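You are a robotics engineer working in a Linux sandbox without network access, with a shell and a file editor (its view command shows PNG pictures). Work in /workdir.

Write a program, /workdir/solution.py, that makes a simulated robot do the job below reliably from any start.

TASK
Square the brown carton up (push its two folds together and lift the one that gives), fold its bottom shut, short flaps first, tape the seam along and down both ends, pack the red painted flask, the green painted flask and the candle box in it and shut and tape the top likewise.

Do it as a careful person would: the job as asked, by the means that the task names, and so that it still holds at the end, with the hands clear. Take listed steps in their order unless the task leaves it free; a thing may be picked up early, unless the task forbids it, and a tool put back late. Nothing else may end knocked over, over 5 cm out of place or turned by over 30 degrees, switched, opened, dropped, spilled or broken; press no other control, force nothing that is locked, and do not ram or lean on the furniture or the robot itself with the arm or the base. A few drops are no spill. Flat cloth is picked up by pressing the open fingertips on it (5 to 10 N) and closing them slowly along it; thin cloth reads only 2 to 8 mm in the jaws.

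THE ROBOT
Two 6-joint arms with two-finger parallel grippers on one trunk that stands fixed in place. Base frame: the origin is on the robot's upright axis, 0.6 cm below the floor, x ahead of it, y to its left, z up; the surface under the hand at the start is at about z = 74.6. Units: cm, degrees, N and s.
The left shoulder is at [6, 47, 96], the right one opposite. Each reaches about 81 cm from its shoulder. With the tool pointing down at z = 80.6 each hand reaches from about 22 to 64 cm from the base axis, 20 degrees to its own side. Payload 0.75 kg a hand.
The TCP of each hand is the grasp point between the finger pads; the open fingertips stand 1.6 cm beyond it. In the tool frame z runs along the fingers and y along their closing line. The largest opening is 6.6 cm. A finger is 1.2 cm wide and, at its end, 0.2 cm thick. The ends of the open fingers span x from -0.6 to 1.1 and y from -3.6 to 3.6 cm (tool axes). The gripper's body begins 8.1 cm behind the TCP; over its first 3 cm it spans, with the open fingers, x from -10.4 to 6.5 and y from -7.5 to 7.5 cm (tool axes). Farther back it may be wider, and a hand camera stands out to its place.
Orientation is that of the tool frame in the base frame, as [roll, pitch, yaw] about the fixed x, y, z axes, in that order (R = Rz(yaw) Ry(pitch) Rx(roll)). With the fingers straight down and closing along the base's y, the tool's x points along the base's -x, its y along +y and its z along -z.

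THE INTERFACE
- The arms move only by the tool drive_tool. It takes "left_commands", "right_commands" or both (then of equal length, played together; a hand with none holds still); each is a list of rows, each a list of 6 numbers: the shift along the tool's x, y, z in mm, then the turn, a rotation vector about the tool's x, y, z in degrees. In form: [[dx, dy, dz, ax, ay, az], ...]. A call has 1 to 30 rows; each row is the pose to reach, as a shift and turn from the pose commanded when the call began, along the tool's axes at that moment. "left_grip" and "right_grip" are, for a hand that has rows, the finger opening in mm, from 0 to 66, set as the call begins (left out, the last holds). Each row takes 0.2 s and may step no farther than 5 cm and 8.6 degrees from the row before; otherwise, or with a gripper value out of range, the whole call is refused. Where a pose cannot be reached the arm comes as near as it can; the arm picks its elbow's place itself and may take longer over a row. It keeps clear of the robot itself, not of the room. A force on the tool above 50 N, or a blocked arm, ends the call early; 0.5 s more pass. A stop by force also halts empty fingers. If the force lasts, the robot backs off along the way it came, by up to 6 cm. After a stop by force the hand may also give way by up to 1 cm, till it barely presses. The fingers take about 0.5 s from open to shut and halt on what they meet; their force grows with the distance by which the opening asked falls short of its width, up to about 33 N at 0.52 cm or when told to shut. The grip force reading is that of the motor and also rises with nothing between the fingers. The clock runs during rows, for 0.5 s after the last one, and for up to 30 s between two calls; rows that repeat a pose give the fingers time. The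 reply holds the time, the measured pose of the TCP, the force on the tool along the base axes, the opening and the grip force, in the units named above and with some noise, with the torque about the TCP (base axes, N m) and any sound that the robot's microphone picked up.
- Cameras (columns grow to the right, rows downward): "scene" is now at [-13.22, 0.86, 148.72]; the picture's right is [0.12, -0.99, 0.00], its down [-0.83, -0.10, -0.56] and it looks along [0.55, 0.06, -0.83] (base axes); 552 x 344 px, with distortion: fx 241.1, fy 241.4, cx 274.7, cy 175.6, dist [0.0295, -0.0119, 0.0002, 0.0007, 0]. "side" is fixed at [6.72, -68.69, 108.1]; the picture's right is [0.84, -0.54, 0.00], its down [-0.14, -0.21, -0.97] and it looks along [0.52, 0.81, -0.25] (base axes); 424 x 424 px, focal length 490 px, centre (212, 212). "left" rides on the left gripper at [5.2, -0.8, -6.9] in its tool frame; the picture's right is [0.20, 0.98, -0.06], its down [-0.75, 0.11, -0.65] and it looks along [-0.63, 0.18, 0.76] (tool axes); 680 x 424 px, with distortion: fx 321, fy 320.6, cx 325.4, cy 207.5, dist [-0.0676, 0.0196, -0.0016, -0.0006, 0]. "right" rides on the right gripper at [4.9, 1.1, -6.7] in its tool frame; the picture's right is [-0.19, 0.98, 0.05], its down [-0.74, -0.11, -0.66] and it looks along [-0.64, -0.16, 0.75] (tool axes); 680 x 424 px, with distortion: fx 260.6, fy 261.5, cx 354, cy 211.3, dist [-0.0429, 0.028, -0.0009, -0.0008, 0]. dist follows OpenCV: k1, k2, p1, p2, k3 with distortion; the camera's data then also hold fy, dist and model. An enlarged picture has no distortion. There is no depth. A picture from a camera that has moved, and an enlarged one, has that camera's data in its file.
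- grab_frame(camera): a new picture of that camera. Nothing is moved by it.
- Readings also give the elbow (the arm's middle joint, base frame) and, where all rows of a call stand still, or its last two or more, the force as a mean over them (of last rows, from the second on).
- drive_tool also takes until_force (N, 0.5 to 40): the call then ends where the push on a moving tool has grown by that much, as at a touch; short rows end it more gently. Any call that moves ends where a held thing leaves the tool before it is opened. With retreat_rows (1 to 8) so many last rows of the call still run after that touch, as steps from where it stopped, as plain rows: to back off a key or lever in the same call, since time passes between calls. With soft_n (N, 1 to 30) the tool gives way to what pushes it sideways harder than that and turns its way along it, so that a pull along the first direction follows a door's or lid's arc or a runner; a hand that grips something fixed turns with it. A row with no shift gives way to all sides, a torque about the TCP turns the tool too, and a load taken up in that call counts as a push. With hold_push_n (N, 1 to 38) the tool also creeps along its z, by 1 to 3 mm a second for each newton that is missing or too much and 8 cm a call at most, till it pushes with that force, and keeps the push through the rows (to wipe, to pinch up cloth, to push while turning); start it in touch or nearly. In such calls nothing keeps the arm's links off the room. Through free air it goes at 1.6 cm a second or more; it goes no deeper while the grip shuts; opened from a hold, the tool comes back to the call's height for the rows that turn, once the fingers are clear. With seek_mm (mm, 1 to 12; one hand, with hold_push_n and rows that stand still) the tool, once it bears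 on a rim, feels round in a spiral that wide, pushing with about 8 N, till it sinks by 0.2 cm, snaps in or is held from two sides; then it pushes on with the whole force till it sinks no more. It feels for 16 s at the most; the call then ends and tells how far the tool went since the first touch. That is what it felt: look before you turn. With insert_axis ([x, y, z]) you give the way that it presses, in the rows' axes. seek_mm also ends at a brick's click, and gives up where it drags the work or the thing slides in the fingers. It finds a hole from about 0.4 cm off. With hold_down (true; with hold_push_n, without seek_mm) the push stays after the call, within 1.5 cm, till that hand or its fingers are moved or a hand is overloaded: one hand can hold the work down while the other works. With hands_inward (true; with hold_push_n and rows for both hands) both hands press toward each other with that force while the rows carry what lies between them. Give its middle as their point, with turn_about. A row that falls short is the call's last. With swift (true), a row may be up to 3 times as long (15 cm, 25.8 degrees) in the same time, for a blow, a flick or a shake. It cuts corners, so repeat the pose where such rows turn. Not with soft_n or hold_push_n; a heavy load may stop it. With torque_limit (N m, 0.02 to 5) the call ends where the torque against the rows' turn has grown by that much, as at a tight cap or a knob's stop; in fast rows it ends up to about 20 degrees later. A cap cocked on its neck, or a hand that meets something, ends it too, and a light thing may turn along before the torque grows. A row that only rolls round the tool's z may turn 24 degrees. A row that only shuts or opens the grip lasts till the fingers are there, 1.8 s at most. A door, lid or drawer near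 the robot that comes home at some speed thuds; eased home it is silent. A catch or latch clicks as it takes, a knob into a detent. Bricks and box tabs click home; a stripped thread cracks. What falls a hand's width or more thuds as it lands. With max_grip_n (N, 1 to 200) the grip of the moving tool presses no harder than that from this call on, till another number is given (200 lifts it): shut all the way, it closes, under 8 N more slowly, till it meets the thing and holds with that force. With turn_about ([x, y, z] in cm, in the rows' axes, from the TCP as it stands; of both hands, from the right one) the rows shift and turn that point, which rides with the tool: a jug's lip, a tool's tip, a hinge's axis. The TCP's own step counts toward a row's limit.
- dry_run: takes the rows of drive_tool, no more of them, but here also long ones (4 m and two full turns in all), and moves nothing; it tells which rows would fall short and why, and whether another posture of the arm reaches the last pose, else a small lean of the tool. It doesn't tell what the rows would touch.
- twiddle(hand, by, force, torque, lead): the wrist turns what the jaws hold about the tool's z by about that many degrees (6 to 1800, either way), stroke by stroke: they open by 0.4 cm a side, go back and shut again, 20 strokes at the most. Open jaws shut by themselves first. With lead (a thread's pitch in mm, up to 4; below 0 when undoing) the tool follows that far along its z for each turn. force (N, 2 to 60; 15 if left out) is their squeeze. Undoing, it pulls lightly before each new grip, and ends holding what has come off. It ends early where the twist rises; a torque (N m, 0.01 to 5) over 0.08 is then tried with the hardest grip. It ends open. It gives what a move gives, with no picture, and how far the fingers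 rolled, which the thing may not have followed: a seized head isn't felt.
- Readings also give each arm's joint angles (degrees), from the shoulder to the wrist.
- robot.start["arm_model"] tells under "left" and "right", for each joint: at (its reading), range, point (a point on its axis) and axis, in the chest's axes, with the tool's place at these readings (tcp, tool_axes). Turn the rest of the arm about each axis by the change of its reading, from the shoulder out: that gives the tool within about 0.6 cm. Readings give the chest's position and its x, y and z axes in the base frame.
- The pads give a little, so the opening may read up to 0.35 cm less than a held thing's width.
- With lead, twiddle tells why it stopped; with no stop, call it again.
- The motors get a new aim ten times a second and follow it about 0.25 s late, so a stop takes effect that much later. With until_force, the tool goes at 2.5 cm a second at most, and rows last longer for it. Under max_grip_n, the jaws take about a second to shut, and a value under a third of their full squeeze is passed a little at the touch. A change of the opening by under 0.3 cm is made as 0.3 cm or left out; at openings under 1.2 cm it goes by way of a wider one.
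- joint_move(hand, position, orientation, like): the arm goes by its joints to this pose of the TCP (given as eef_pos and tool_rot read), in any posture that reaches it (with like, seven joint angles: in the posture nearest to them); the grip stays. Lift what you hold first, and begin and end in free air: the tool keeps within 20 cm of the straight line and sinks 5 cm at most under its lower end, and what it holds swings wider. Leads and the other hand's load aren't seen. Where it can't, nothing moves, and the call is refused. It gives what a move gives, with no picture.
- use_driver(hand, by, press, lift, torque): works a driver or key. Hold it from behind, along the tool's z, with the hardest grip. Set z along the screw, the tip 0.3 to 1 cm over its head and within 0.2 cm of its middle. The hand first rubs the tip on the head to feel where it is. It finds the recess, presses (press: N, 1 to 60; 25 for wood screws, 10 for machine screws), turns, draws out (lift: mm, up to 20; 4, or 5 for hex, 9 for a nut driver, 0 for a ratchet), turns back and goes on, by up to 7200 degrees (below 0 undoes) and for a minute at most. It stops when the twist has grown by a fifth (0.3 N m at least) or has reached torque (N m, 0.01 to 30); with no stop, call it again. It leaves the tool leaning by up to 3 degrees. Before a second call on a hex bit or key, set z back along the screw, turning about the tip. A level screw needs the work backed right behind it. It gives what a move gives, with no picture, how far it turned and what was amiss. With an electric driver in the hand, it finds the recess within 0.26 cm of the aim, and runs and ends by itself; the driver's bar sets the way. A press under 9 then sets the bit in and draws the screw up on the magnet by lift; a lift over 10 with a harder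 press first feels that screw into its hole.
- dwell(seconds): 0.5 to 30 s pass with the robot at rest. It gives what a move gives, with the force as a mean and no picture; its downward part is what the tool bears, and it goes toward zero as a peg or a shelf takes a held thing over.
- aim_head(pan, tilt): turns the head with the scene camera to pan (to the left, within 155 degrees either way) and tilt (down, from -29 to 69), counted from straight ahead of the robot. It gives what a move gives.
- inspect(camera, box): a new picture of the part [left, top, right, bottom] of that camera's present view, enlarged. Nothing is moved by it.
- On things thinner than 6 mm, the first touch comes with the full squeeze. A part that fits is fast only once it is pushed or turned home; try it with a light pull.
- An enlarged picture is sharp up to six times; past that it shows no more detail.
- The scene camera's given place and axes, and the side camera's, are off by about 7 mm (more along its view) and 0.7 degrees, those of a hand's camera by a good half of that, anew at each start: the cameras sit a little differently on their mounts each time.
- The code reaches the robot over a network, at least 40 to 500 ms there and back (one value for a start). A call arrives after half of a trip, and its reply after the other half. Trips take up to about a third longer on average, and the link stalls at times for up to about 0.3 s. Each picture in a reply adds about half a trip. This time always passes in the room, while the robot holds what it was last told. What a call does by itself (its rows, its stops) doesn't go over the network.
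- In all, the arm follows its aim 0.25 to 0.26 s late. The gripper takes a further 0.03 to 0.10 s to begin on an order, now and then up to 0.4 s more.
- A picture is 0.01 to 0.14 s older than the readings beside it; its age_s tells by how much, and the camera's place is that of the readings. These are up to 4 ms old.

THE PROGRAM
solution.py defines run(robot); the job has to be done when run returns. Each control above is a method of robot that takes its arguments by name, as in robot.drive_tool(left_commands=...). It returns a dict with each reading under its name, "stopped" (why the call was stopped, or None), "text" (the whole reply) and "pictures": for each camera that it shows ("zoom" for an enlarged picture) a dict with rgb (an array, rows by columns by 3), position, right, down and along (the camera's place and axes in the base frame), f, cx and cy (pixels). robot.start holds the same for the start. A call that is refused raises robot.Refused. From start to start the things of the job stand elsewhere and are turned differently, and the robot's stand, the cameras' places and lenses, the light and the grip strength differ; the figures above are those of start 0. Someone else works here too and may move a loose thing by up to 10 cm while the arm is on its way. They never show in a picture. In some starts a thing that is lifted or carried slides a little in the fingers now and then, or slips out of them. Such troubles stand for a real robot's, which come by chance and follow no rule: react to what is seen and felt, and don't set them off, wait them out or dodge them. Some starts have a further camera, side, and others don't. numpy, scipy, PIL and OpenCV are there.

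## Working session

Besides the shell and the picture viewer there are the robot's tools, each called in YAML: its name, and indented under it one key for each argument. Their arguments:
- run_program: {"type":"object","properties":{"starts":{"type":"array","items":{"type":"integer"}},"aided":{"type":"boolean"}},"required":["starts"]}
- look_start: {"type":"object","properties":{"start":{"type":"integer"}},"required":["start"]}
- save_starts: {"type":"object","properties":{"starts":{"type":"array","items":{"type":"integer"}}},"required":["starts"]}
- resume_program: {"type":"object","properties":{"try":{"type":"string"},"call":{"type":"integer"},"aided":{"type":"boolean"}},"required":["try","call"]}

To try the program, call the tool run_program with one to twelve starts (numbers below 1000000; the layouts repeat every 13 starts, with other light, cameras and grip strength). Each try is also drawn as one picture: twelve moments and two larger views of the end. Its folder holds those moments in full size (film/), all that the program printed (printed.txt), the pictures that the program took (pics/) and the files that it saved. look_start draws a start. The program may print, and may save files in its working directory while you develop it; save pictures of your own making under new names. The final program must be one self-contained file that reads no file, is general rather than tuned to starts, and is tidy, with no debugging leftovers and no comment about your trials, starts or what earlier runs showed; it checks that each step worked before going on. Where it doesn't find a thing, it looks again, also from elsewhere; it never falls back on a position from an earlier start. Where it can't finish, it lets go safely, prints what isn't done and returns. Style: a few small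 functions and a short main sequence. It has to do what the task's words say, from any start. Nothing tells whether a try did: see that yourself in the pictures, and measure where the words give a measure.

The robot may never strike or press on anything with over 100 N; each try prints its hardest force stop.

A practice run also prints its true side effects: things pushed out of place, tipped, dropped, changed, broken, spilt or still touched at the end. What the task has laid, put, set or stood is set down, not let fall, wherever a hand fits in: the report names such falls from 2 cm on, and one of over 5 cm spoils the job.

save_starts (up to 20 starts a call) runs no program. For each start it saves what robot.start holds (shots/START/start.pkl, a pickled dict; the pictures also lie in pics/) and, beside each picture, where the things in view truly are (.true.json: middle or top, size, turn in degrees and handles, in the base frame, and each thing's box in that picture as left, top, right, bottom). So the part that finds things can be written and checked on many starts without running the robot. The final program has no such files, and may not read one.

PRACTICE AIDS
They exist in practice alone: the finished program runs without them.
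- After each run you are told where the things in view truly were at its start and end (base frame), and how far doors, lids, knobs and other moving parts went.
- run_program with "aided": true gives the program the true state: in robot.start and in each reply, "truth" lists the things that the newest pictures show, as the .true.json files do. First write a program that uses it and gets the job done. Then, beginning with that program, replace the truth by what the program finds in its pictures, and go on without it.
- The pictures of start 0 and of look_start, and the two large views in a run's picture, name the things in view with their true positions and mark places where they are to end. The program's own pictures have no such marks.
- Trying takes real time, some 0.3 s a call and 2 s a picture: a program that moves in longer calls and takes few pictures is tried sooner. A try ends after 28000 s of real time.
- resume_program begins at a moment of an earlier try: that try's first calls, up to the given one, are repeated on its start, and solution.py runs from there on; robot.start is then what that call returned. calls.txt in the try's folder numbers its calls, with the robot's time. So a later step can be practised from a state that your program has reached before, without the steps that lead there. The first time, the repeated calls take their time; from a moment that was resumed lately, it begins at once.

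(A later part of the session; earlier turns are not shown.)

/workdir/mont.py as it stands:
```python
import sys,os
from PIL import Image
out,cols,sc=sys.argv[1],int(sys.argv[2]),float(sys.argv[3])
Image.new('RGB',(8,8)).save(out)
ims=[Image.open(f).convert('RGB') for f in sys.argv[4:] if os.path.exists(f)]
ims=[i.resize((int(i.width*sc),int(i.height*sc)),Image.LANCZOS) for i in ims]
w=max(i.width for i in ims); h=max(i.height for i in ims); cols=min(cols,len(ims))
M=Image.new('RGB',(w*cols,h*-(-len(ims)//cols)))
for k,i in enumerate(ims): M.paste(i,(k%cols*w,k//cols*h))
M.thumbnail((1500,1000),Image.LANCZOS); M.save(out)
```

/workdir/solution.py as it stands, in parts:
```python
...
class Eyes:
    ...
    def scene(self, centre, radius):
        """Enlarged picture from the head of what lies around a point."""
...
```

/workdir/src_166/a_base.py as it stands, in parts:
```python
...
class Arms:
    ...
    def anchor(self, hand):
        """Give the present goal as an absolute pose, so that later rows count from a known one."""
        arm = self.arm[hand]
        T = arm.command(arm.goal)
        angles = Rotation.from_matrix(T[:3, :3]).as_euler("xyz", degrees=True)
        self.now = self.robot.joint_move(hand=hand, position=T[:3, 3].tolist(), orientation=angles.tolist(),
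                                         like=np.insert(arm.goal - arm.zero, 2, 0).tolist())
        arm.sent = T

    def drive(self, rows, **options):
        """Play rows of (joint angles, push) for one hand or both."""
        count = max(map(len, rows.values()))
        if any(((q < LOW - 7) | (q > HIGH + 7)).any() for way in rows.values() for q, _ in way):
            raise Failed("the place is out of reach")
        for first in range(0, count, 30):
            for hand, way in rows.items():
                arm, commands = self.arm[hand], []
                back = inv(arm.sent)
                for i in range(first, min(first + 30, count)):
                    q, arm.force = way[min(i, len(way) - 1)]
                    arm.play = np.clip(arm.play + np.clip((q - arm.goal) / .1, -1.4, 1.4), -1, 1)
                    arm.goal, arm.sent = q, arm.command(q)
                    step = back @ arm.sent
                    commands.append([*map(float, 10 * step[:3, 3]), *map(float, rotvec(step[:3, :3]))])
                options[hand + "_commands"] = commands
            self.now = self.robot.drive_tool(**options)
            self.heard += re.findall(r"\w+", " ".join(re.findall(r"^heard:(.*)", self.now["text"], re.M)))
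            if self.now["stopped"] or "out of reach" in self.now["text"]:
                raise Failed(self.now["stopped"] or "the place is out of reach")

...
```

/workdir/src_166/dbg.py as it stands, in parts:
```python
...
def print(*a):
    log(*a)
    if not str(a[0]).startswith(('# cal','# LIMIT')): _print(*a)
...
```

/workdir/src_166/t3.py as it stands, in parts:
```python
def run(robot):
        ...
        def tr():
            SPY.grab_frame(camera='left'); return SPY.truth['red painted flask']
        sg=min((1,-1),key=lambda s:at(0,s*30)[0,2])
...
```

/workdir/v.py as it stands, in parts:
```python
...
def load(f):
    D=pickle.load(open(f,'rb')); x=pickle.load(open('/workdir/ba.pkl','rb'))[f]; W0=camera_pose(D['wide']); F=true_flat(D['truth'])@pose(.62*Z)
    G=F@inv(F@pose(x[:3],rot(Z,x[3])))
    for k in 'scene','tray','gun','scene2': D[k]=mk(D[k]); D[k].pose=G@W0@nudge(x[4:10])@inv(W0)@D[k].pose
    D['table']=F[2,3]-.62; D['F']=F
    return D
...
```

run_program:
  starts: [167,168,169,170,171,172]

```text
start 167: the program ran to its end; ended at 933 s after 433 calls; force stops 0; side effects: none; picture: runs/166_start167/film.png
truly, at the start (base frame, cm): red painted flask middle [42.8, 31.7, 76.0], turned 88.0 degrees; brown carton inside top [36.4, -4.2, 81.7], turned -57.0 degrees; green painted flask middle [34.8, 27.9, 76.0], turned 94.0 degrees; candle box middle [49.9, 33.0, 76.0], turned 89.0 degrees; brown carton left bottom flap middle [31.7, -4.3, 74.7], turned to 0.0 degrees (shut 90.0, open 0.0); brown carton left wall middle [38.4, 0.0, 74.7], turned to 2.0 degrees (shut 90.0, open 0.0); brown carton front bottom flap middle [32.7, -6.6, 74.1], turned to 0.0 degrees (shut 90.0, open 0.0); brown carton left top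 flap middle [45.1, 4.3, 74.7], turned to 0.0 degrees (shut 90.0, open 0.0); brown carton front top flap middle [46.8, 2.4, 74.1], turned to 0.0 degrees (shut 90.0, open 0.0); order tray middle [42.7, 29.9, 74.7], turned -87.0 degrees; brown carton back bottom flap middle [40.8, -19.2, 75.0], turned to 0.0 degrees (shut 90.0, open 0.0); brown carton back wall middle [47.8, -14.7, 75.0], turned to 178.0 degrees (shut 90.0, open 0.0); brown carton right bottom flap middle [42.4, -21.2, 74.3], turned to -0.0 degrees (shut 90.0, open 0.0); brown carton back top flap middle [54.9, -10.2, 75.0], turned to 0.0 degrees (shut 90.0, open 0.0); brown carton right top flap middle [55.9, -12.6, 74.3], turned to -0.0 degrees (shut 90.0, open 0.0); checked cloth middle [56.2, 57.1, 75.9], its own corners [[62.9, 57.8, 77.0], [62.9, 50.2, 74.0], [63.2, 52.2, 76.8], [50.5, 67.2, 74.0]], 22% lying open
truly, at the end (base frame, cm): brown carton middle [43.6, 1.0, 86.0], turned 145.0 degrees; red painted flask middle [42.8, 31.7, 76.0], turned 88.0 degrees; brown carton inside top [39.1, -5.2, 90.0], turned 145.0 degrees; green painted flask middle [34.8, 27.9, 76.0], turned 94.0 degrees; candle box middle [49.9, 33.0, 76.0], turned 89.0 degrees; brown carton back bottom flap middle [36.4, -9.1, 93.0], turned to 51.6 degrees (shut 90.0, open 0.0); brown carton back wall middle [34.7, -11.5, 86.0], turned to 90.1 degrees (shut 90.0, open 0.0); order tray middle [42.7, 29.9, 74.7], turned -87.0 degrees; brown carton left bottom flap middle [44.3, -8.9, 90.4], turned to 87.1 degrees (shut 90.0, open 0.0); brown carton left wall middle [47.4, -11.1, 86.0], turned to 89.9 degrees (shut 90.0, open 0.0); brown carton back top flap middle [34.7, -11.5, 77.7], turned to 0.1 degrees (shut 90.0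, open 0.0); brown carton right bottom flap middle [33.9, -1.5, 90.4], turned to 87.1 degrees (shut 90.0, open 0.0); brown carton front bottom flap middle [41.8, -1.4, 93.0], turned to 51.6 degrees (shut 90.0, open 0.0); checked cloth middle [56.2, 57.1, 75.9], its own corners [[62.9, 57.8, 77.0], [62.9, 50.2, 74.0], [63.2, 52.2, 76.8], [50.5, 67.2, 74.0]], 22% lying open; brown carton left top flap middle [47.4, -11.1, 78.1], turned to 1.0 degrees (shut 90.0, open 0.0); brown carton right wall middle [30.8, 0.7, 86.0], turned to 89.9 degrees (shut 90.0, open 0.0)
truly, parts that move: brown carton left bottom flap turns from 90 (shut) to 0 (open) degrees: 0 at the start, 0 to 92.8 on the way, 87.1 at the end; brown carton left wall turns from 90 (shut) to 0 (open) degrees: 2 at the start, 2 to 135 on the way, 89.9 at the end; brown carton front bottom flap turns from 90 (shut) to 0 (open) degrees: 0 at the start, 0 to 90.4 on the way, 51.6 at the end; brown carton left top flap turns from 90 (shut) to 0 (open) degrees: 0 at the start, 0 to 1 on the way, 1 at the end; brown carton front top flap turns from 90 (shut) to 0 (open) degrees: 0 at the start, -2.8 to 3.4 on the way, 0.2 at the end; brown carton back bottom flap turns from 90 (shut) to 0 (open) degrees: 0 at the start, -9.5 to 90.3 on the way, 51.6 at the end; brown carton back wall turns from 90 (shut) to 0 (open) degrees: 178 at the start, 45 to 178 on the way, 90.1 at the end; brown carton right bottom flap turns from 90 (shut) to 0 (open) degrees: -0 at the start, -0.1 to 96.6 on the way, 87.1 at the end
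Trying again at 574 s: stopped in row 8 (right hand): the held thing left the tool; the commanded pose is now the measured one.
Trying again at 646 s: the tape gun is not to be seen.
Trying again at 657 s: the tape gun is not to be seen.
Trying again at 668 s: the tape gun is not to be seen.
Trying again at 694 s: the tape gun is not to be seen.
Trying again at 766 s: the tape gun is not to be seen.
Trying again at 777 s: the tape gun is not to be seen.
Trying again at 788 s: the tape gun is not to be seen.
Trying again at 815 s: the tape gun is not to be seen.
Trying again at 885 s: the tape gun is not to be seen.
Trying again at 896 s: the tape gun is not to be seen.
Trying again at 907 s: the tape gun is not to be seen.
Could not shut and tape the bottom: the tape gun is not to be seen. Not done: shut and tape the bottom, turn it over, pack the red flask, pack the green flask, pack the candle box, shut and tape the top.

start 168: the program ran to its end; ended at 751 s after 373 calls; force stops 0; side effects: none; picture: runs/166_start168/film.png
truly, at the start (base frame, cm): brown carton middle [44.7, -6.1, 73.2], turned -109.0 degrees; red painted flask middle [39.6, 21.5, 75.0], turned 97.0 degrees; brown carton inside top [41.0, -4.8, 80.8], turned -109.0 degrees; green painted flask middle [48.5, 21.8, 75.0], turned -93.0 degrees; candle box middle [56.3, 21.0, 74.9], turned 81.0 degrees; brown carton back wall middle [39.7, -20.2, 74.1], turned to 178.0 degrees (shut 90.0, open 0.0); brown carton back bottom flap middle [31.8, -17.4, 74.1], turned to 0.0 degrees (shut 90.0, open 0.0); brown carton left wall middle [45.6, -3.7, 73.8], turned to 2.0 degrees (shut 90.0, open 0.0); brown carton front bottom flap middle [36.8, -3.3, 73.2], turned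 to 0.0 degrees (shut 90.0, open 0.0); brown carton left bottom flap middle [38.0, -1.1, 73.8], turned to 0.0 degrees (shut 90.0, open 0.0); brown carton back top flap middle [47.7, -23.0, 74.1], turned to 0.0 degrees (shut 90.0, open 0.0); brown carton front top flap middle [52.6, -8.9, 73.2], turned to 0.0 degrees (shut 90.0, open 0.0); brown carton left top flap middle [53.1, -6.4, 73.8], turned to 0.0 degrees (shut 90.0, open 0.0); order tray middle [47.0, 22.2, 73.8], turned -90.0 degrees; red tape gun middle [44.5, -45.8, 75.9], turned -10.0 degrees; leaflet middle [76.8, -13.4, 86.3], turned -92.0 degrees
truly, at the end (base frame, cm): brown carton middle [44.9, 1.6, 85.1], turned 144.0 degrees; red painted flask middle [39.6, 21.5, 75.0], turned 97.0 degrees; brown carton inside top [40.4, -4.6, 89.1], turned 144.0 degrees; green painted flask middle [48.5, 21.8, 75.0], turned -93.0 degrees; candle box middle [56.3, 21.0, 74.9], turned 81.0 degrees; red tape gun middle [45.7, -33.0, 77.6], turned -63.0 degrees; brown carton back wall middle [35.4, -10.4, 85.1], turned to 92.3 degrees (shut 90.0, open 0.0); brown carton back bottom flap middle [37.6, -7.4, 89.7], turned to 90.3 degrees (shut 90.0, open 0.0); brown carton left bottom flap middle [45.4, -8.1, 89.3], turned to 90.0 degrees (shut 90.0, open 0.0); brown carton left wall middle [48.4, -10.4, 85.1], turned to 87.7 degrees (shut 90.0, open 0.0); order tray middle [47.0, 22.2, 73.8], turned -90.0 degrees; brown carton back top flap middle [35.4, -10.4, 76.8], turned to 1.5 degrees (shut 90.0, open 0.0); brown carton right bottom flap middle [34.9, -0.8, 89.3], turned to 90.0 degrees (shut 90.0, open 0.0); brown carton front bottom flap middle [42.6, -1.5, 89.7], turned to 90.3 degrees (shut 90.0, open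 0.0)
truly, parts that move: brown carton back wall turns from 90 (shut) to 0 (open) degrees: 178 at the start, 45 to 178 on the way, 92.3 at the end; brown carton back bottom flap turns from 90 (shut) to 0 (open) degrees: 0 at the start, -10.1 to 90.3 on the way, 90.3 at the end; brown carton left wall turns from 90 (shut) to 0 (open) degrees: 2 at the start, 2 to 135 on the way, 87.7 at the end; brown carton front bottom flap turns from 90 (shut) to 0 (open) degrees: 0 at the start, -1.2 to 90.5 on the way, 90.3 at the end; brown carton left bottom flap turns from 90 (shut) to 0 (open) degrees: 0 at the start, 0 to 96 on the way, 90 at the end; brown carton back top flap turns from 90 (shut) to 0 (open) degrees: 0 at the start, -1.3 to 3.7 on the way, 1.5 at the end; brown carton front top flap turns from 90 (shut) to 0 (open) degrees: 0 at the start, -2.5 to 1.9 on the way, -0.3 at the end; brown carton left top flap turns from 90 (shut) to 0 (open) degrees: 0 at the start, 0 to 0 on the way, 0 at the end
Trying again at 531 s: stopped in row 9 (right hand): the held thing left the tool; the commanded pose is now the measured one.
Trying again at 554 s: the tape gun is not to be seen.
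Trying again at 566 s: the tape gun is not to be seen.
Trying again at 577 s: the tape gun is not to be seen.
Trying again at 604 s: the tape gun is not to be seen.
Trying again at 627 s: the tape gun is not to be seen.
Trying again at 638 s: the tape gun is not to be seen.
Trying again at 649 s: the tape gun is not to be seen.
Trying again at 677 s: the tape gun is not to be seen.
Trying again at 700 s: the tape gun is not to be seen.
Trying again at 712 s: the tape gun is not to be seen.
Trying again at 723 s: the tape gun is not to be seen.
Could not shut and tape the bottom: the tape gun is not to be seen. Not done: shut and tape the bottom, turn it over, pack the red flask, pack the green flask, pack the candle box, shut and tape the top.

start 169: the program ran to its end; ended at 1240 s after 464 calls; force stops 0; side effects: none; picture: runs/166_start169/film.png
truly, at the start (base frame, cm): brown carton middle [48.3, -3.1, 74.8], turned -82.0 degrees; red painted flask middle [40.6, 32.4, 76.7], turned 63.0 degrees; brown carton inside top [44.4, -3.6, 82.4], turned -82.0 degrees; green painted flask middle [48.3, 29.0, 76.7], turned 78.0 degrees; candle box middle [54.5, 25.6, 76.5], turned 77.0 degrees; brown carton left bottom flap middle [40.1, -1.6, 75.4], turned to 0.0 degrees (shut 90.0, open 0.0); brown carton front bottom flap middle [40.0, -4.2, 74.8], turned to 0.0 degrees (shut 90.0, open 0.0); order tray middle [47.8, 27.6, 75.4], turned -113.0 degrees; brown carton left wall middle [48.0, -0.6, 75.4], turned to 2.0 degrees (shut 90.0, open 0.0); brown carton back bottom flap middle [42.0, -19.0, 75.7], turned to 0.0 degrees (shut 90.0, open 0.0); brown carton right bottom flap middle [42.8, -21.5, 75.0], turned to -0.0 degrees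 (shut 90.0, open 0.0); brown carton back wall middle [50.3, -17.9, 75.7], turned to 178.0 degrees (shut 90.0, open 0.0); brown carton left top flap middle [55.9, 0.5, 75.4], turned to 0.0 degrees (shut 90.0, open 0.0); brown carton front top flap middle [56.6, -1.9, 74.8], turned to 0.0 degrees (shut 90.0, open 0.0); brown carton back top flap middle [58.6, -16.8, 75.7], turned to 0.0 degrees (shut 90.0, open 0.0)
truly, at the end (base frame, cm): brown carton middle [45.9, 3.6, 79.3], turned -33.0 degrees; red painted flask middle [47.0, -6.3, 76.9], turned 61.0 degrees; brown carton inside top [41.7, -2.9, 75.4], turned -33.0 degrees; green painted flask middle [41.1, -2.7, 76.8], turned -123.0 degrees; candle box middle [44.3, -3.8, 79.9], turned 53.0 degrees; red tape gun middle [52.2, -40.5, 77.5], turned -40.0 degrees; order tray middle [47.1, 27.7, 75.4], turned -113.0 degrees; brown carton back top flap middle [40.0, -6.4, 83.9], turned to 90.3 degrees (shut 90.0, open 0.0); brown carton back wall middle [37.9, -9.6, 79.3], turned to 92.0 degrees (shut 90.0, open 0.0); brown carton right top flap middle [47.1, -6.6, 83.5], turned to 90.0 degrees (shut 90.0, open 0.0)
truly, parts that move: brown carton left bottom flap turns from 90 (shut) to 0 (open) degrees: 0 at the start, 0 to 95.1 on the way, 89.7 at the end; brown carton front bottom flap turns from 90 (shut) to 0 (open) degrees: 0 at the start, -0.5 to 90.5 on the way, 90 at the end; brown carton left wall turns from 90 (shut) to 0 (open) degrees: 2 at the start, 2 to 135 on the way, 88 at the end; brown carton back bottom flap turns from 90 (shut) to 0 (open) degrees: 0 at the start, -9.8 to 90.3 on the way, 90 at the end; brown carton right bottom flap turns from 90 (shut) to 0 (open) degrees: -0 at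 the start, -0 to 95.8 on the way, 89.7 at the end; brown carton back wall turns from 90 (shut) to 0 (open) degrees: 178 at the start, 45 to 178 on the way, 92 at the end; brown carton left top flap turns from 90 (shut) to 0 (open) degrees: 0 at the start, -1.8 to 97 on the way, 90 at the end; brown carton front top flap turns from 90 (shut) to 0 (open) degrees: 0 at the start, -3.1 to 90.5 on the way, 90.3 at the end
The box is packed, and taped shut at the bottom and the top.

start 170: the program ran to its end; ended at 1299 s after 559 calls; force stops 1, the hardest at 50 N; side effects: none; picture: runs/166_start170/film.png
truly, at the start (base frame, cm): brown carton middle [40.1, -3.1, 74.6], turned -102.0 degrees; red painted flask middle [46.1, 19.7, 76.5], turned -88.0 degrees; brown carton inside top [36.3, -2.3, 82.2], turned -102.0 degrees; green painted flask middle [38.2, 21.5, 76.5], turned -91.0 degrees; candle box middle [54.5, 23.7, 76.3], turned 78.0 degrees; brown carton left bottom flap middle [32.9, 1.0, 75.2], turned to 0.0 degrees (shut 90.0, open 0.0); brown carton front bottom flap middle [32.0, -1.3, 74.6], turned to 0.0 degrees (shut 90.0, open 0.0); brown carton back bottom flap middle [28.7, -16.0, 75.5], turned to 0.0 degrees (shut 90.0, open 0.0); brown carton left wall middle [40.7, -0.7, 75.2], turned to 2.0 degrees (shut 90.0, open 0.0); brown carton back wall middle [36.9, -17.8, 75.5], turned to 178.0 degrees (shut 90.0, open 0.0); brown carton right bottom flap middle [28.6, -18.5, 74.8], turned to -0.0 degrees (shut 90.0, open 0.0); brown carton right wall middle [36.4, -20.2, 74.8], turned to 2.0 degrees (shut 90.0, open 0.0); brown carton left top flap middle [48.5, -2.4, 75.2], turned to 0.0 degrees (shut 90.0,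 open 0.0); brown carton front top flap middle [48.3, -4.9, 74.6], turned to 0.0 degrees (shut 90.0, open 0.0); brown carton back top flap middle [45.1, -19.6, 75.5], turned to 0.0 degrees (shut 90.0, open 0.0); brown carton right top flap middle [44.2, -21.9, 74.8], turned to -0.0 degrees (shut 90.0, open 0.0)
truly, at the end (base frame, cm): brown carton middle [44.7, 3.5, 79.1], turned -33.0 degrees; red painted flask middle [47.0, -6.0, 76.8], turned -122.0 degrees; brown carton inside top [40.5, -2.9, 75.2], turned -33.0 degrees; green painted flask middle [40.0, -2.5, 76.5], turned -121.0 degrees; candle box middle [42.7, -4.9, 79.4], turned 54.0 degrees; red tape gun middle [41.5, -43.9, 77.3], turned -56.0 degrees; order tray middle [46.5, 20.3, 75.2], turned -86.0 degrees; brown carton back top flap middle [39.0, -6.5, 83.7], turned to 90.3 degrees (shut 90.0, open 0.0); brown carton back wall middle [36.9, -9.7, 79.1], turned to 92.6 degrees (shut 90.0, open 0.0); brown carton right top flap middle [46.1, -6.7, 83.3], turned to 90.0 degrees (shut 90.0, open 0.0)
truly, parts that move: brown carton left bottom flap turns from 90 (shut) to 0 (open) degrees: 0 at the start, 0 to 94.7 on the way, 89.7 at the end; brown carton front bottom flap turns from 90 (shut) to 0 (open) degrees: 0 at the start, -0.2 to 90.4 on the way, 90 at the end; brown carton back bottom flap turns from 90 (shut) to 0 (open) degrees: 0 at the start, -11.4 to 90.3 on the way, 90 at the end; brown carton left wall turns from 90 (shut) to 0 (open) degrees: 2 at the start, 2 to 135 on the way, 87.4 at the end; brown carton back wall turns from 90 (shut) to 0 (open) degrees: 178 at the start, 45 to 178 on the way, 92.6 at the end; brown carton right bottom flap turns from 90 (shut) to 0 (open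) degrees: -0 at the start, -0.7 to 99 on the way, 89.7 at the end; brown carton right wall turns from 90 (shut) to 0 (open) degrees: 2 at the start, 2 to 135 on the way, 87.4 at the end; brown carton left top flap turns from 90 (shut) to 0 (open) degrees: 0 at the start, -1.7 to 98 on the way, 90 at the end
Trying again at 578 s: stopped in row 1 (right hand): the force on the tool passed its limit at 50 N (the readings are from after the stop); the commanded pose is now the measured one.
The box is packed, and taped shut at the bottom and the top.

start 171: the program ran to its end; ended at 1122 s after 463 calls; force stops 0; side effects: none; picture: runs/166_start171/film.png
truly, at the start (base frame, cm): brown carton middle [45.2, -2.1, 75.1], turned -90.0 degrees; red painted flask middle [49.3, 22.9, 77.1], turned 73.0 degrees; brown carton inside top [41.2, -2.1, 82.8], turned -90.0 degrees; green painted flask middle [41.1, 27.8, 77.1], turned -84.0 degrees; candle box middle [57.5, 23.0, 77.0], turned -122.0 degrees; order tray middle [49.0, 24.3, 75.8], turned -99.0 degrees; brown carton front bottom flap middle [36.8, -2.1, 75.1], turned to 0.0 degrees (shut 90.0, open 0.0); brown carton left bottom flap middle [37.2, 0.4, 75.8], turned to 0.0 degrees (shut 90.0, open 0.0); brown carton back bottom flap middle [36.7, -17.1, 76.0], turned to 0.0 degrees (shut 90.0, open 0.0); brown carton left wall middle [45.2, 0.4, 75.8], turned to 2.0 degrees (shut 90.0, open 0.0); brown carton back wall middle [45.1, -17.1, 76.0], turned to 178.0 degrees (shut 90.0, open 0.0); brown carton left top flap middle [53.2, 0.3, 75.8], turned to 0.0 degrees (shut 90.0, open 0.0); brown carton front top flap middle [53.6, -2.2, 75.1], turned to 0.0 degrees (shut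 90.0, open 0.0); brown carton back top flap middle [53.5, -17.2, 76.0], turned to 0.0 degrees (shut 90.0, open 0.0); checked cloth middle [71.2, 49.9, 77.0], its own corners [[78.0, 49.3, 78.0], [76.5, 41.9, 75.1], [77.1, 43.8, 77.8], [67.5, 60.9, 75.0]], 22% lying open
truly, at the end (base frame, cm): brown carton middle [45.5, 3.9, 79.7], turned -35.0 degrees; red painted flask middle [46.8, -6.2, 77.2], turned 56.0 degrees; brown carton inside top [41.1, -2.4, 75.7], turned -35.0 degrees; green painted flask middle [40.8, -1.5, 77.0], turned 54.0 degrees; candle box middle [43.9, -2.7, 80.0], turned 52.0 degrees; red tape gun middle [47.4, -42.0, 77.8], turned -10.0 degrees; order tray middle [48.2, 24.6, 75.8], turned -98.0 degrees; brown carton back top flap middle [39.3, -5.8, 84.2], turned to 90.3 degrees (shut 90.0, open 0.0); brown carton back wall middle [37.1, -9.0, 79.7], turned to 91.9 degrees (shut 90.0, open 0.0); brown carton right top flap middle [46.4, -6.3, 83.8], turned to 90.0 degrees (shut 90.0, open 0.0)
truly, parts that move: brown carton front bottom flap turns from 90 (shut) to 0 (open) degrees: 0 at the start, -1 to 90.5 on the way, 90 at the end; brown carton left bottom flap turns from 90 (shut) to 0 (open) degrees: 0 at the start, 0 to 94.5 on the way, 89.7 at the end; brown carton back bottom flap turns from 90 (shut) to 0 (open) degrees: 0 at the start, -9.2 to 90.3 on the way, 90 at the end; brown carton left wall turns from 90 (shut) to 0 (open) degrees: 2 at the start, 2 to 135 on the way, 88.1 at the end; brown carton back wall turns from 90 (shut) to 0 (open) degrees: 178 at the start, 45 to 178 on the way, 91.9 at the end; brown carton left top flap turns from 90 (shut) to 0 (open) degrees: 0 at the start, -3.3 to 96 on the way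, 90 at the end; brown carton front top flap turns from 90 (shut) to 0 (open) degrees: 0 at the start, -3.7 to 90.5 on the way, 90.3 at the end; brown carton back top flap turns from 90 (shut) to 0 (open) degrees: 0 at the start, -98.2 to 90.3 on the way, 90.3 at the end
The box is packed, and taped shut at the bottom and the top.

start 172: the program ran to its end; ended at 1298 s after 542 calls; force stops 0; side effects: none; picture: runs/166_start172/film.png
truly, at the start (base frame, cm): brown carton middle [36.8, -0.4, 73.7], turned -70.0 degrees; red painted flask middle [43.4, 27.8, 75.6], turned 83.0 degrees; brown carton inside top [33.1, -1.8, 81.4], turned -70.0 degrees; green painted flask middle [35.7, 29.8, 75.6], turned 89.0 degrees; candle box middle [51.8, 26.7, 75.6], turned 76.0 degrees; order tray middle [42.5, 28.7, 74.4], turned -101.0 degrees; brown carton left bottom flap middle [28.4, -0.8, 74.4], turned to 0.0 degrees (shut 90.0, open 0.0); brown carton front bottom flap middle [28.9, -3.3, 73.7], turned to 0.0 degrees (shut 90.0, open 0.0); brown carton left wall middle [35.9, 2.0, 74.4], turned to 2.0 degrees (shut 90.0, open 0.0); brown carton back bottom flap middle [34.1, -17.4, 74.6], turned to 0.0 degrees (shut 90.0, open 0.0); brown carton back wall middle [41.9, -14.5, 74.6], turned to 178.0 degrees (shut 90.0, open 0.0); brown carton right bottom flap middle [35.3, -19.6, 74.0], turned to -0.0 degrees (shut 90.0, open 0.0); brown carton left top flap middle [43.4, 4.7, 74.4], turned to 0.0 degrees (shut 90.0, open 0.0); brown carton front top flap middle [44.6, 2.5, 73.7], turned to 0.0 degrees (shut 90.0, open 0.0); brown carton right wall middle [42.8, -16.9, 74.0], turned to 2.0 degrees (shut 90.0, open 0.0); brown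 carton back top flap middle [49.8, -11.6, 74.6], turned to 0.0 degrees (shut 90.0, open 0.0)
truly, at the end (base frame, cm): brown carton middle [36.9, -9.2, 78.3], turned 145.0 degrees; red painted flask middle [46.3, -6.0, 75.8], turned -129.0 degrees; brown carton inside top [41.3, -2.9, 74.3], turned 145.0 degrees; green painted flask middle [40.6, -1.8, 75.7], turned -121.0 degrees; candle box middle [42.5, -4.5, 78.7], turned 56.0 degrees; red tape gun middle [46.2, -37.4, 76.4], turned -42.0 degrees; order tray middle [42.5, 28.7, 74.4], turned -101.0 degrees; checked cloth middle [53.4, 56.0, 75.6], its own corners [[60.1, 56.7, 76.6], [60.1, 49.0, 73.7], [60.4, 51.1, 76.4], [47.7, 66.0, 73.6]], 22% lying open; brown carton front top flap middle [39.1, -6.1, 82.8], turned to 90.3 degrees (shut 90.0, open 0.0); brown carton left top flap middle [46.1, -6.5, 82.4], turned to 90.0 degrees (shut 90.0, open 0.0)
truly, parts that move: brown carton left bottom flap turns from 90 (shut) to 0 (open) degrees: 0 at the start, 0 to 95.7 on the way, 89.7 at the end; brown carton front bottom flap turns from 90 (shut) to 0 (open) degrees: 0 at the start, -0.7 to 90.5 on the way, 90 at the end; brown carton left wall turns from 90 (shut) to 0 (open) degrees: 2 at the start, 2 to 135 on the way, 87.4 at the end; brown carton back bottom flap turns from 90 (shut) to 0 (open) degrees: 0 at the start, -11.8 to 90.3 on the way, 90 at the end; brown carton back wall turns from 90 (shut) to 0 (open) degrees: 178 at the start, 45 to 178 on the way, 92.6 at the end; brown carton right bottom flap turns from 90 (shut) to 0 (open) degrees: -0 at the start, -0.1 to 97.6 on the way, 89.7 at the end; brown carton left top flap turns from 90 (shut) to 0 (open) degrees: 0 at the start,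 0 to 95.8 on the way, 90 at the end; brown carton front top flap turns from 90 (shut) to 0 (open) degrees: 0 at the start, -100.7 to 90.3 on the way, 90.3 at the end
The box is packed, and taped shut at the bottom and the top.
```

```bash
cd /workdir; for r in 167 168; do awk '$2>470 && $2<600' runs/166_start$r/calls.txt | tr '\n' ';' | sed 's/ s / /g; s/drive_tool/d/g; s/inspect/I/g; s/joint_move/J/g; s/grab_frame/G/g; s/\.[0-9] / /g'; echo; ls runs/166_start$r/pics | grep png | tr '\n' ' ' | sed 's/_zoom.png//g; s/.png//g' | cut -c200-700; echo; ls runs/166_start$r/film | tr '\n' ' '; done
```

```text
182 470 d;183 472 d;184 473 d;185 474 d;186 475 J;187 482 d;188 483 d;189 485 d;190 489 d;191 490 d;192 491 d;193 494 d;194 495 d;195 501 d;196 503 d;197 506 d;198 507 J;199 514 d;200 516 d;201 520 d;202 521 d;203 524 d;204 529 d;205 529 I;206 530 I;207 530 I;208 531 I;209 531 J;210 535 d;211 535 I;212 538 d;213 540 d;214 542 d;215 542 J;216 546 d;217 551 d;218 551 I;219 554 d;220 555 J;221 556 d;222 557 J;223 560 d;224 565 d;225 568 d;226 574 d;227 574 I;228 576 I;229 577 J;230 584 d;231 589 d;232 591 d;233 595 d;234 596 d;
 061_right 064_right 068_right 072_right 075_right 077 079 080 090 091 092 101 102 103 119 120 121 136 137 139 148 149 150 165 166 183 184 197 198 208 209 244 245 246 247 250 258 268 269 289 290 291 292 293 294 296_right 302 303 304 305 307_right 312 313 314 315 317_right 322 323 324 325 327_right 340 341 362 363 364 365 366 367 369_right 374 375 376 377 379_right 384 385 386 387 389_right 394 395 396 397 399_right 412 413 433 434 435 436 437 438 440_right 445 446 447 448 451_right 456 457 458 45

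00_0s.png 01_29s.png 02_81s.png 03_106s.png 04_165s.png 05_207s.png 06_294s.png 07_371s.png 08_514s.png 09_640s.png 10_843s.png 11_933s.png 190 473 d;191 475 d;192 477 d;193 480 d;194 483 d;195 485 d;196 486 d;197 487 d;198 490 d;199 491 d;200 492 d;201 495 d;202 499 d;203 503 d;204 504 J;205 511 d;206 512 J;207 514 d;208 515 J;209 517 d;210 518 J;211 523 d;212 527 d;213 529 d;214 531 d;215 531 I;216 533 I;217 537 d;218 541 d;219 541 I;220 541 I;221 542 I;222 542 I;223 543 I;224 543 I;225 544 d;226 545 G;227 546 d;228 547 J;229 552 d;230 553 d;231 553 I;232 554 I;233 554 I;234 555 I;235 556 d;236 556 G;237 558 d;238 559 J;239 564 d;240 565 d;241 565 I;242 566 I;243 566 I;244 567 I;245 568 d;246 568 G;247 570 d;248 571 J;249 575 d;250 576 d;251 576 I;252 577 I;253 577 I;254 578 I;255 579 d;256 580 G;257 581 d;258 582 J;259 586 d;260 588 d;261 589 J;262 590 d;263 591 J;264 595 d;265 599 d;
 059_right 062_right 066_right 069_right 071_right 074 076 077 087 088 089 106 107 125 126 139 140 151 152 188 189 190 191 195 202 210 254 255 259 260 261 262 263 264 266_right 271 272 273 274 276_right 281 282 283 284 286_right 292 293 294 295 297_right 310 311 314 315 316 317 318 319 321_right 326 327 328 329 331_right 337 338 339 340 342_right 347 348 349 350 352_right 365 366 369 370 371 372 373 374 376_right 381 382 383 384 386_right 392 393 394 395 397_right 402 403 404 405 407_right 

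00_0s.png 01_33s.png 02_60s.png 03_103s.png 04_139s.png 05_175s.png 06_221s.png 07_287s.png 08_359s.png 09_511s.png 10_637s.png 11_751s.png 
```

View /workdir/runs/166_start167/film.png

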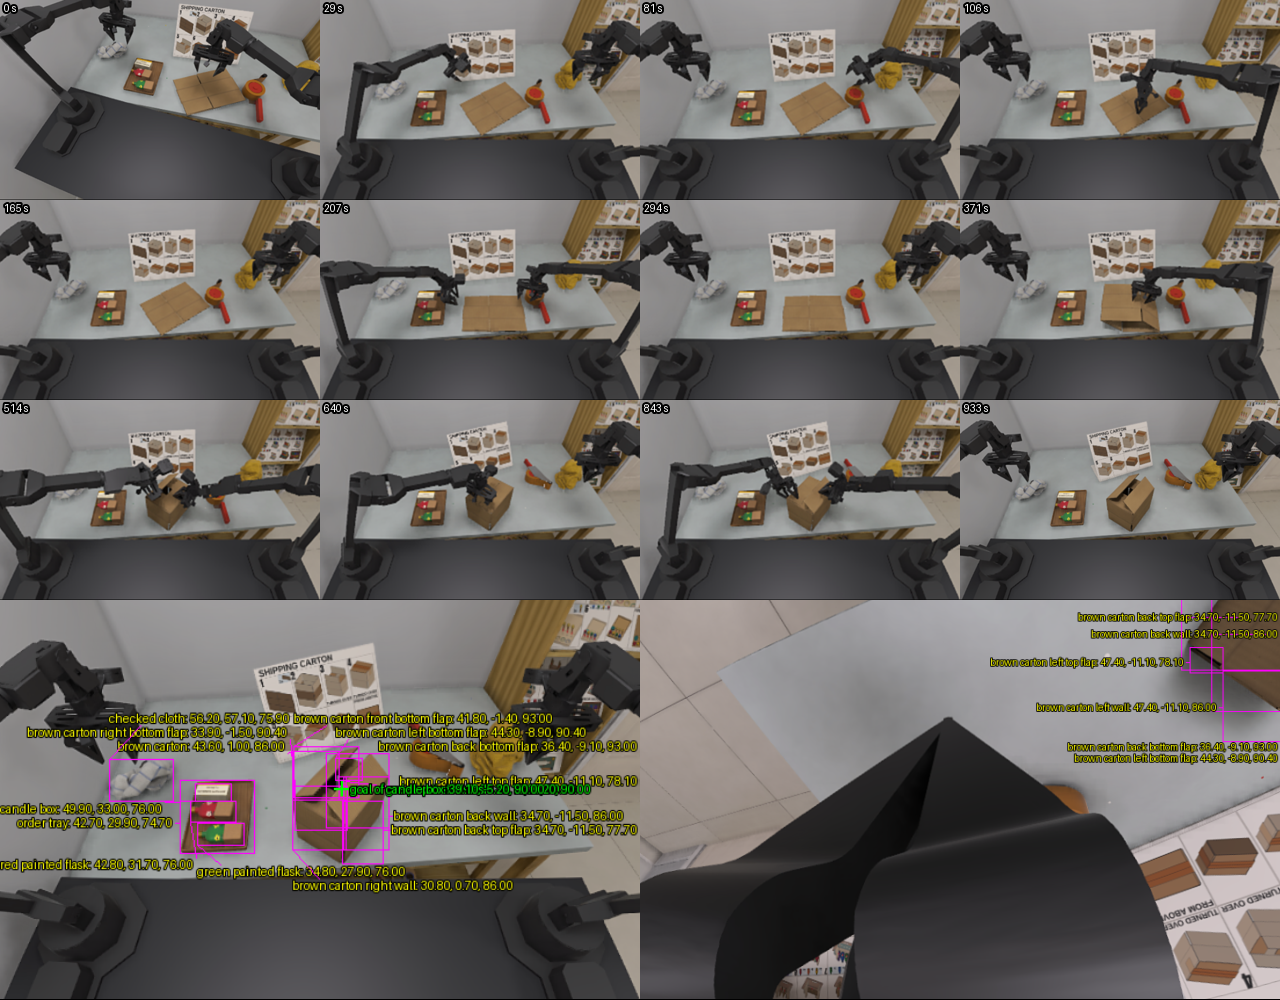

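View /workdir/runs/166_start168/film.png

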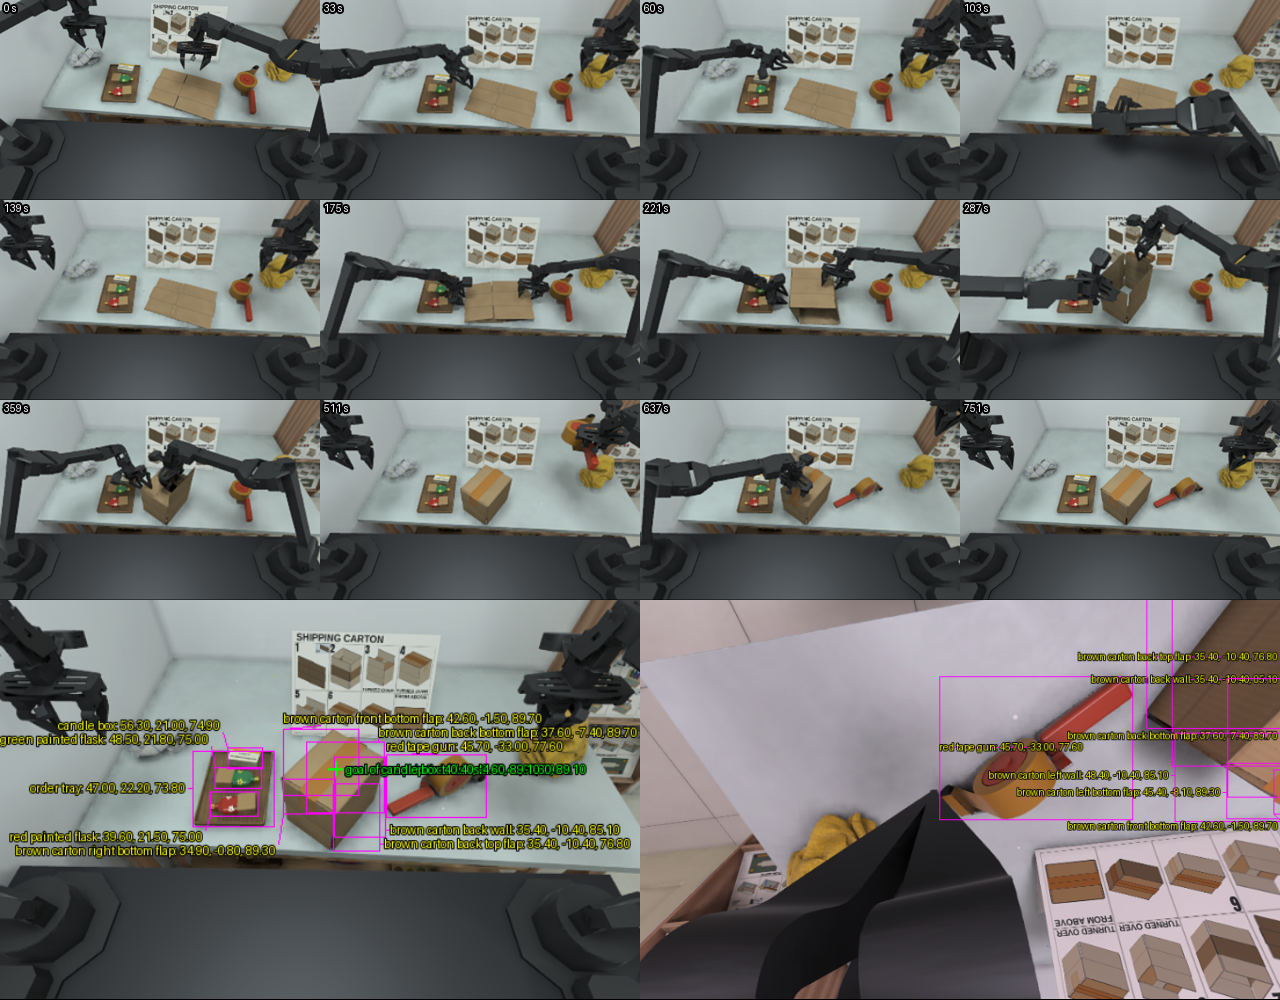

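```bash
cd /workdir && python3 mont.py /tmp/a.png 3 .9 runs/166_start167/pics/258*.png runs/166_start168/pics/202*.png runs/166_start168/pics/210*.png runs/166_start168/film/09_511s.png runs/166_start168/pics/262*.png runs/164_start166/d0489s.jpg; grep -h "grip change" runs/*/log.txt | awk '{split($4,a,","); split($5,b,","); d=sqrt(a[1]^2+a[3]^2); printf "%.0f/%d\n", d*2, int(b[2]/5+100.5)*5-500}' | sort | uniq -c | sort -k1nr | tr '\n' ';' | tr -s ' '; grep -l "left the tool" runs/*/printed.txt runs/*/log.txt | tr '\n' ' '
```

```text
 9 1/0; 7 0/-5; 7 0/0; 7 1/-10; 2 1/-5; 2 2/-10; 2 5/-25; 1 2/-5;runs/041_start2/printed.txt runs/089_start14/printed.txt runs/089_start19/printed.txt runs/107_start109/printed.txt runs/118_start117/printed.txt runs/126_start134/printed.txt runs/131_start125/printed.txt runs/166_start167/printed.txt runs/166_start168/printed.txt runs/089_start14/log.txt runs/089_start19/log.txt runs/107_start109/log.txt runs/118_start117/log.txt runs/126_start134/log.txt runs/131_start125/log.txt 
```

View /tmp/a.png

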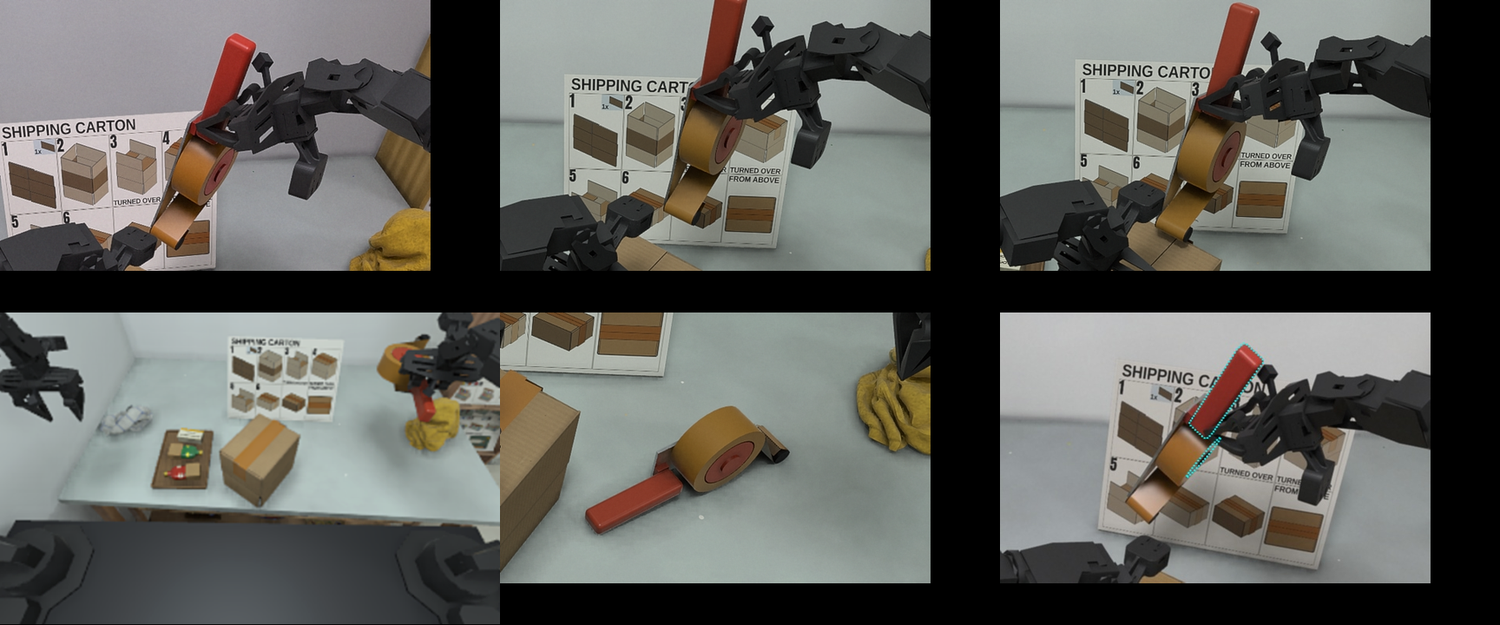

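```bash
cd /workdir && for f in $(grep -l "left the tool" runs/*/log.txt); do echo $f; grep -B2 -A4 "STOPPED.*left the tool" $f | cut -c1-170; done; grep -B2 -A2 "left the tool" runs/041_start2/printed.txt | cut -c1-200; grep -h "left the tool\|slipped" runs/*_start1[0-9][0-9]/printed.txt | cut -c1-100; cat runs/166_start170/printed.txt; awk '$2>505 && $2<580' runs/166_start170/calls.txt | tr '\n' ';' | sed 's/ s / /g; s/drive_tool/d/g; s/inspect/I/g; s/joint_move/J/g; s/grab_frame/G/g; s/\.[0-9] / /g'
```

```text
runs/089_start14/log.txt
== tape 186
# tape gun [188] 39.2,-44.9,77.2 -54 () s0.73
  STOPPED 194 stopped in row 6 (right hand): the held thing left the tool; the commanded pose is now the measured one
FAILED 194 shut>take>move>drive Failed('stopped in row 6 (right hand): the held thing left the tool; the commanded pose is now the measured on
failed [195] C 40.7,1.9,86.5 148.0 90 b90,90,88,87 l-0.4,-0.2,0.2 r0.2,-0.1,-14.4 slip -5.6,-4.5,-15.4 7 g0.0 
retreated [203] C 40.5,2.0,86.5 149.0 90 W90 b87,87,52,52 t0,0,0,0 l-0.3,0.0,0.2 r0.1,0.1,-0.2  
== shut and tape the bottom 204
runs/089_start19/log.txt
# candle box [325] 56.9,26.2,76.7 86 (0.00) s0.90
nudged [329] l-0.2,0.0,-0.2 
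  STOPPED 332 stopped in row 6 (left hand): the held thing left the tool; the commanded pose is now the measured one
FAILED 332 pack>pick_item>move>drive Failed('stopped in row 6 (left hand): the held thing left the tool; the commanded pose is now the measured one
failed [333] l0.2,-0.1,-1.2 
retreated [340] l-0.1,0.2,0.1 r-0.0,-0.1,0.2 
== pack the candle box 341
runs/107_start109/log.txt
roll 12,-5,60 0 felt -0.8,0.0,0.0 miss -0.1,0.0,0.5 F -5.8 [481] C 45.1,3.7,79.6 -36.0 90 l-0.0,-0.0,0.3 r0.0,-0.1,0.5 slip -0.3,-0.3,-0.2 -2 g2.19  rip rip, snap, rip
cut [487] l-0.1,-0.1,0.2 r0.1,0.0,-0.1 slip -0.1,-0.4,-0.3 -3 g2.19  snap
  STOPPED 490 stopped in row 13 (right hand): the held thing left the tool; the commanded pose is now the measured one
FAILED 490 shut>put_back>put_back>hover>fly stopped in row 13 (right hand): the held thing left the tool; the comm
failed [491] r-0.0,-0.1,4.4 slip 1.4,-3.1,-8.9 19 g0.0  thud
# box [500] 40.7,-3.0,84.2 145 (89,90,90,90) s0.80
# box [504] 40.9,-3.0,84.2 144 (89,90,90,90) s0.75
runs/118_start117/log.txt
  STOPPED <function Spy.__getattr__.<locals>.f at 0x7fa1baea1580> stopped in row 8 (left hand): the held thing left the tool; the commanded pose is now the measured one
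item green flask [50.2, 17.1, 77.8] 68.0 14
runs/126_start134/log.txt
# first grip 5.4
# grip 5.44
  STOPPED 399 stopped in row 7 (left hand): the held thing left the tool; the commanded pose is now the measured one
FAILED 399 pack>pick>pick_item>move>drive stopped in row 7 (left hand): the held thing left the tool; the comman
failed [400] t0,0,-53,-1 l0.0,-0.4,0.1 r-0.3,-0.1,0.1 
# LIMIT right 14,-10,69,0,124,14 jump 3 attempt self.retreat(hands)
# box [409] 41.2,-2.6,82.9 145 (89,-53,1,2) s0.88
runs/131_start125/log.txt
# first grip 6.17
# grip 6.17
  STOPPED 384 stopped in row 5 (left hand): the held thing left the tool; the commanded pose is now the measured one
END 384 pick>pick_item>move>drive>drive stopped in row 5 (left hand): the held thing left the tool; the comman
  jm right 388 -16.2,59.8,-73.6,119.7,-94.2,-79.1
long 2 [27] C 45.5,5.9,87.0 163.0 87 W 88 89,87,66,10 0,-0,6,-0 e1.7,1.4,-0.5 e0.4,-0.6,-0.9 
long 2 flat [32] C 37.9,10.2,87.1 -166.0 90 W 88 88,82,33,1 0,-0,1,-0 e0.1,0.1,-0.2 e-0.4,-0.3,-1.6 
  STOPPED stopped in row 19 (left hand): the held thing left the tool; the commanded pose is now the measured one
  TXT stopped in row 19 (left hand): the held thing left the tool; the commanded pose is now the measured one
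Traceback (most recent call last):
--
  File "solution.py", line 208, in drive
    raise Failed(f"the arm was stopped: {self.now['stopped']}")
<run_path>.Failed: the arm was stopped: stopped in row 19 (left hand): the held thing left the tool; the commanded pose is now the measured one
FAILED 490 shut>put_back>put_back>hover>fly stopped in row 13 (right hand): the held thing left the 
stopped in row 8 (left hand): the held thing left the tool; the commanded pose is now the measured o
FAILED 399 pack>pick>pick_item>move>drive stopped in row 7 (left hand): the held thing left the tool
END 384 pick>pick_item>move>drive>drive stopped in row 5 (left hand): the held thing left the tool; 
Trying again at 574 s: stopped in row 8 (right hand): the held thing left the tool; the commanded po
Trying again at 531 s: stopped in row 9 (right hand): the held thing left the tool; the commanded po
Trying again at 578 s: stopped in row 1 (right hand): the force on the tool passed its limit at 50 N (the readings are from after the stop); the commanded pose is now the measured one.
The box is packed, and taped shut at the bottom and the top.
200 508 d;201 510 d;202 512 d;203 515 d;204 519 d;205 520 d;206 521 d;207 522 d;208 525 d;209 525 d;210 527 d;211 528 d;212 531 d;213 535 d;214 539 d;215 540 J;216 546 d;217 549 d;218 552 d;219 553 d;220 554 d;221 555 d;222 556 d;223 557 d;224 558 d;225 559 J;226 560 d;227 561 J;228 563 d;229 567 d;230 572 d;231 574 d;232 578 d;233 578 I;
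```

```bash
cd /workdir && cat > /tmp/stub.py <<'E'
import numpy as np,cv2,pickle
def run(robot):
    out=[]
    for box in [300,60,480,172],[290,120,450,220]:
        r=robot.inspect(camera='scene',box=box); out.append(r)
        cv2.imwrite(f'z{len(out)}.png',r['pictures']['zoom']['rgb'][...,::-1])
        for t in r.get('truth') or []:
            if 'gun' in t['name']: print(t)
    robot.aim_head(pan=150,tilt=-20)
E
cp /tmp/stub.py solution.py; python3 - <<'E'
import json,glob
for f in sorted(glob.glob('/workdir/shots/*/pics/*scene.true.json'))[:3]:
    d=json.load(open(f)); d=d if isinstance(d,list) else d.get('things',d)
    print([t for t in d if 'gun' in t['name']])
E
```

```text
[]
[]
[]
```

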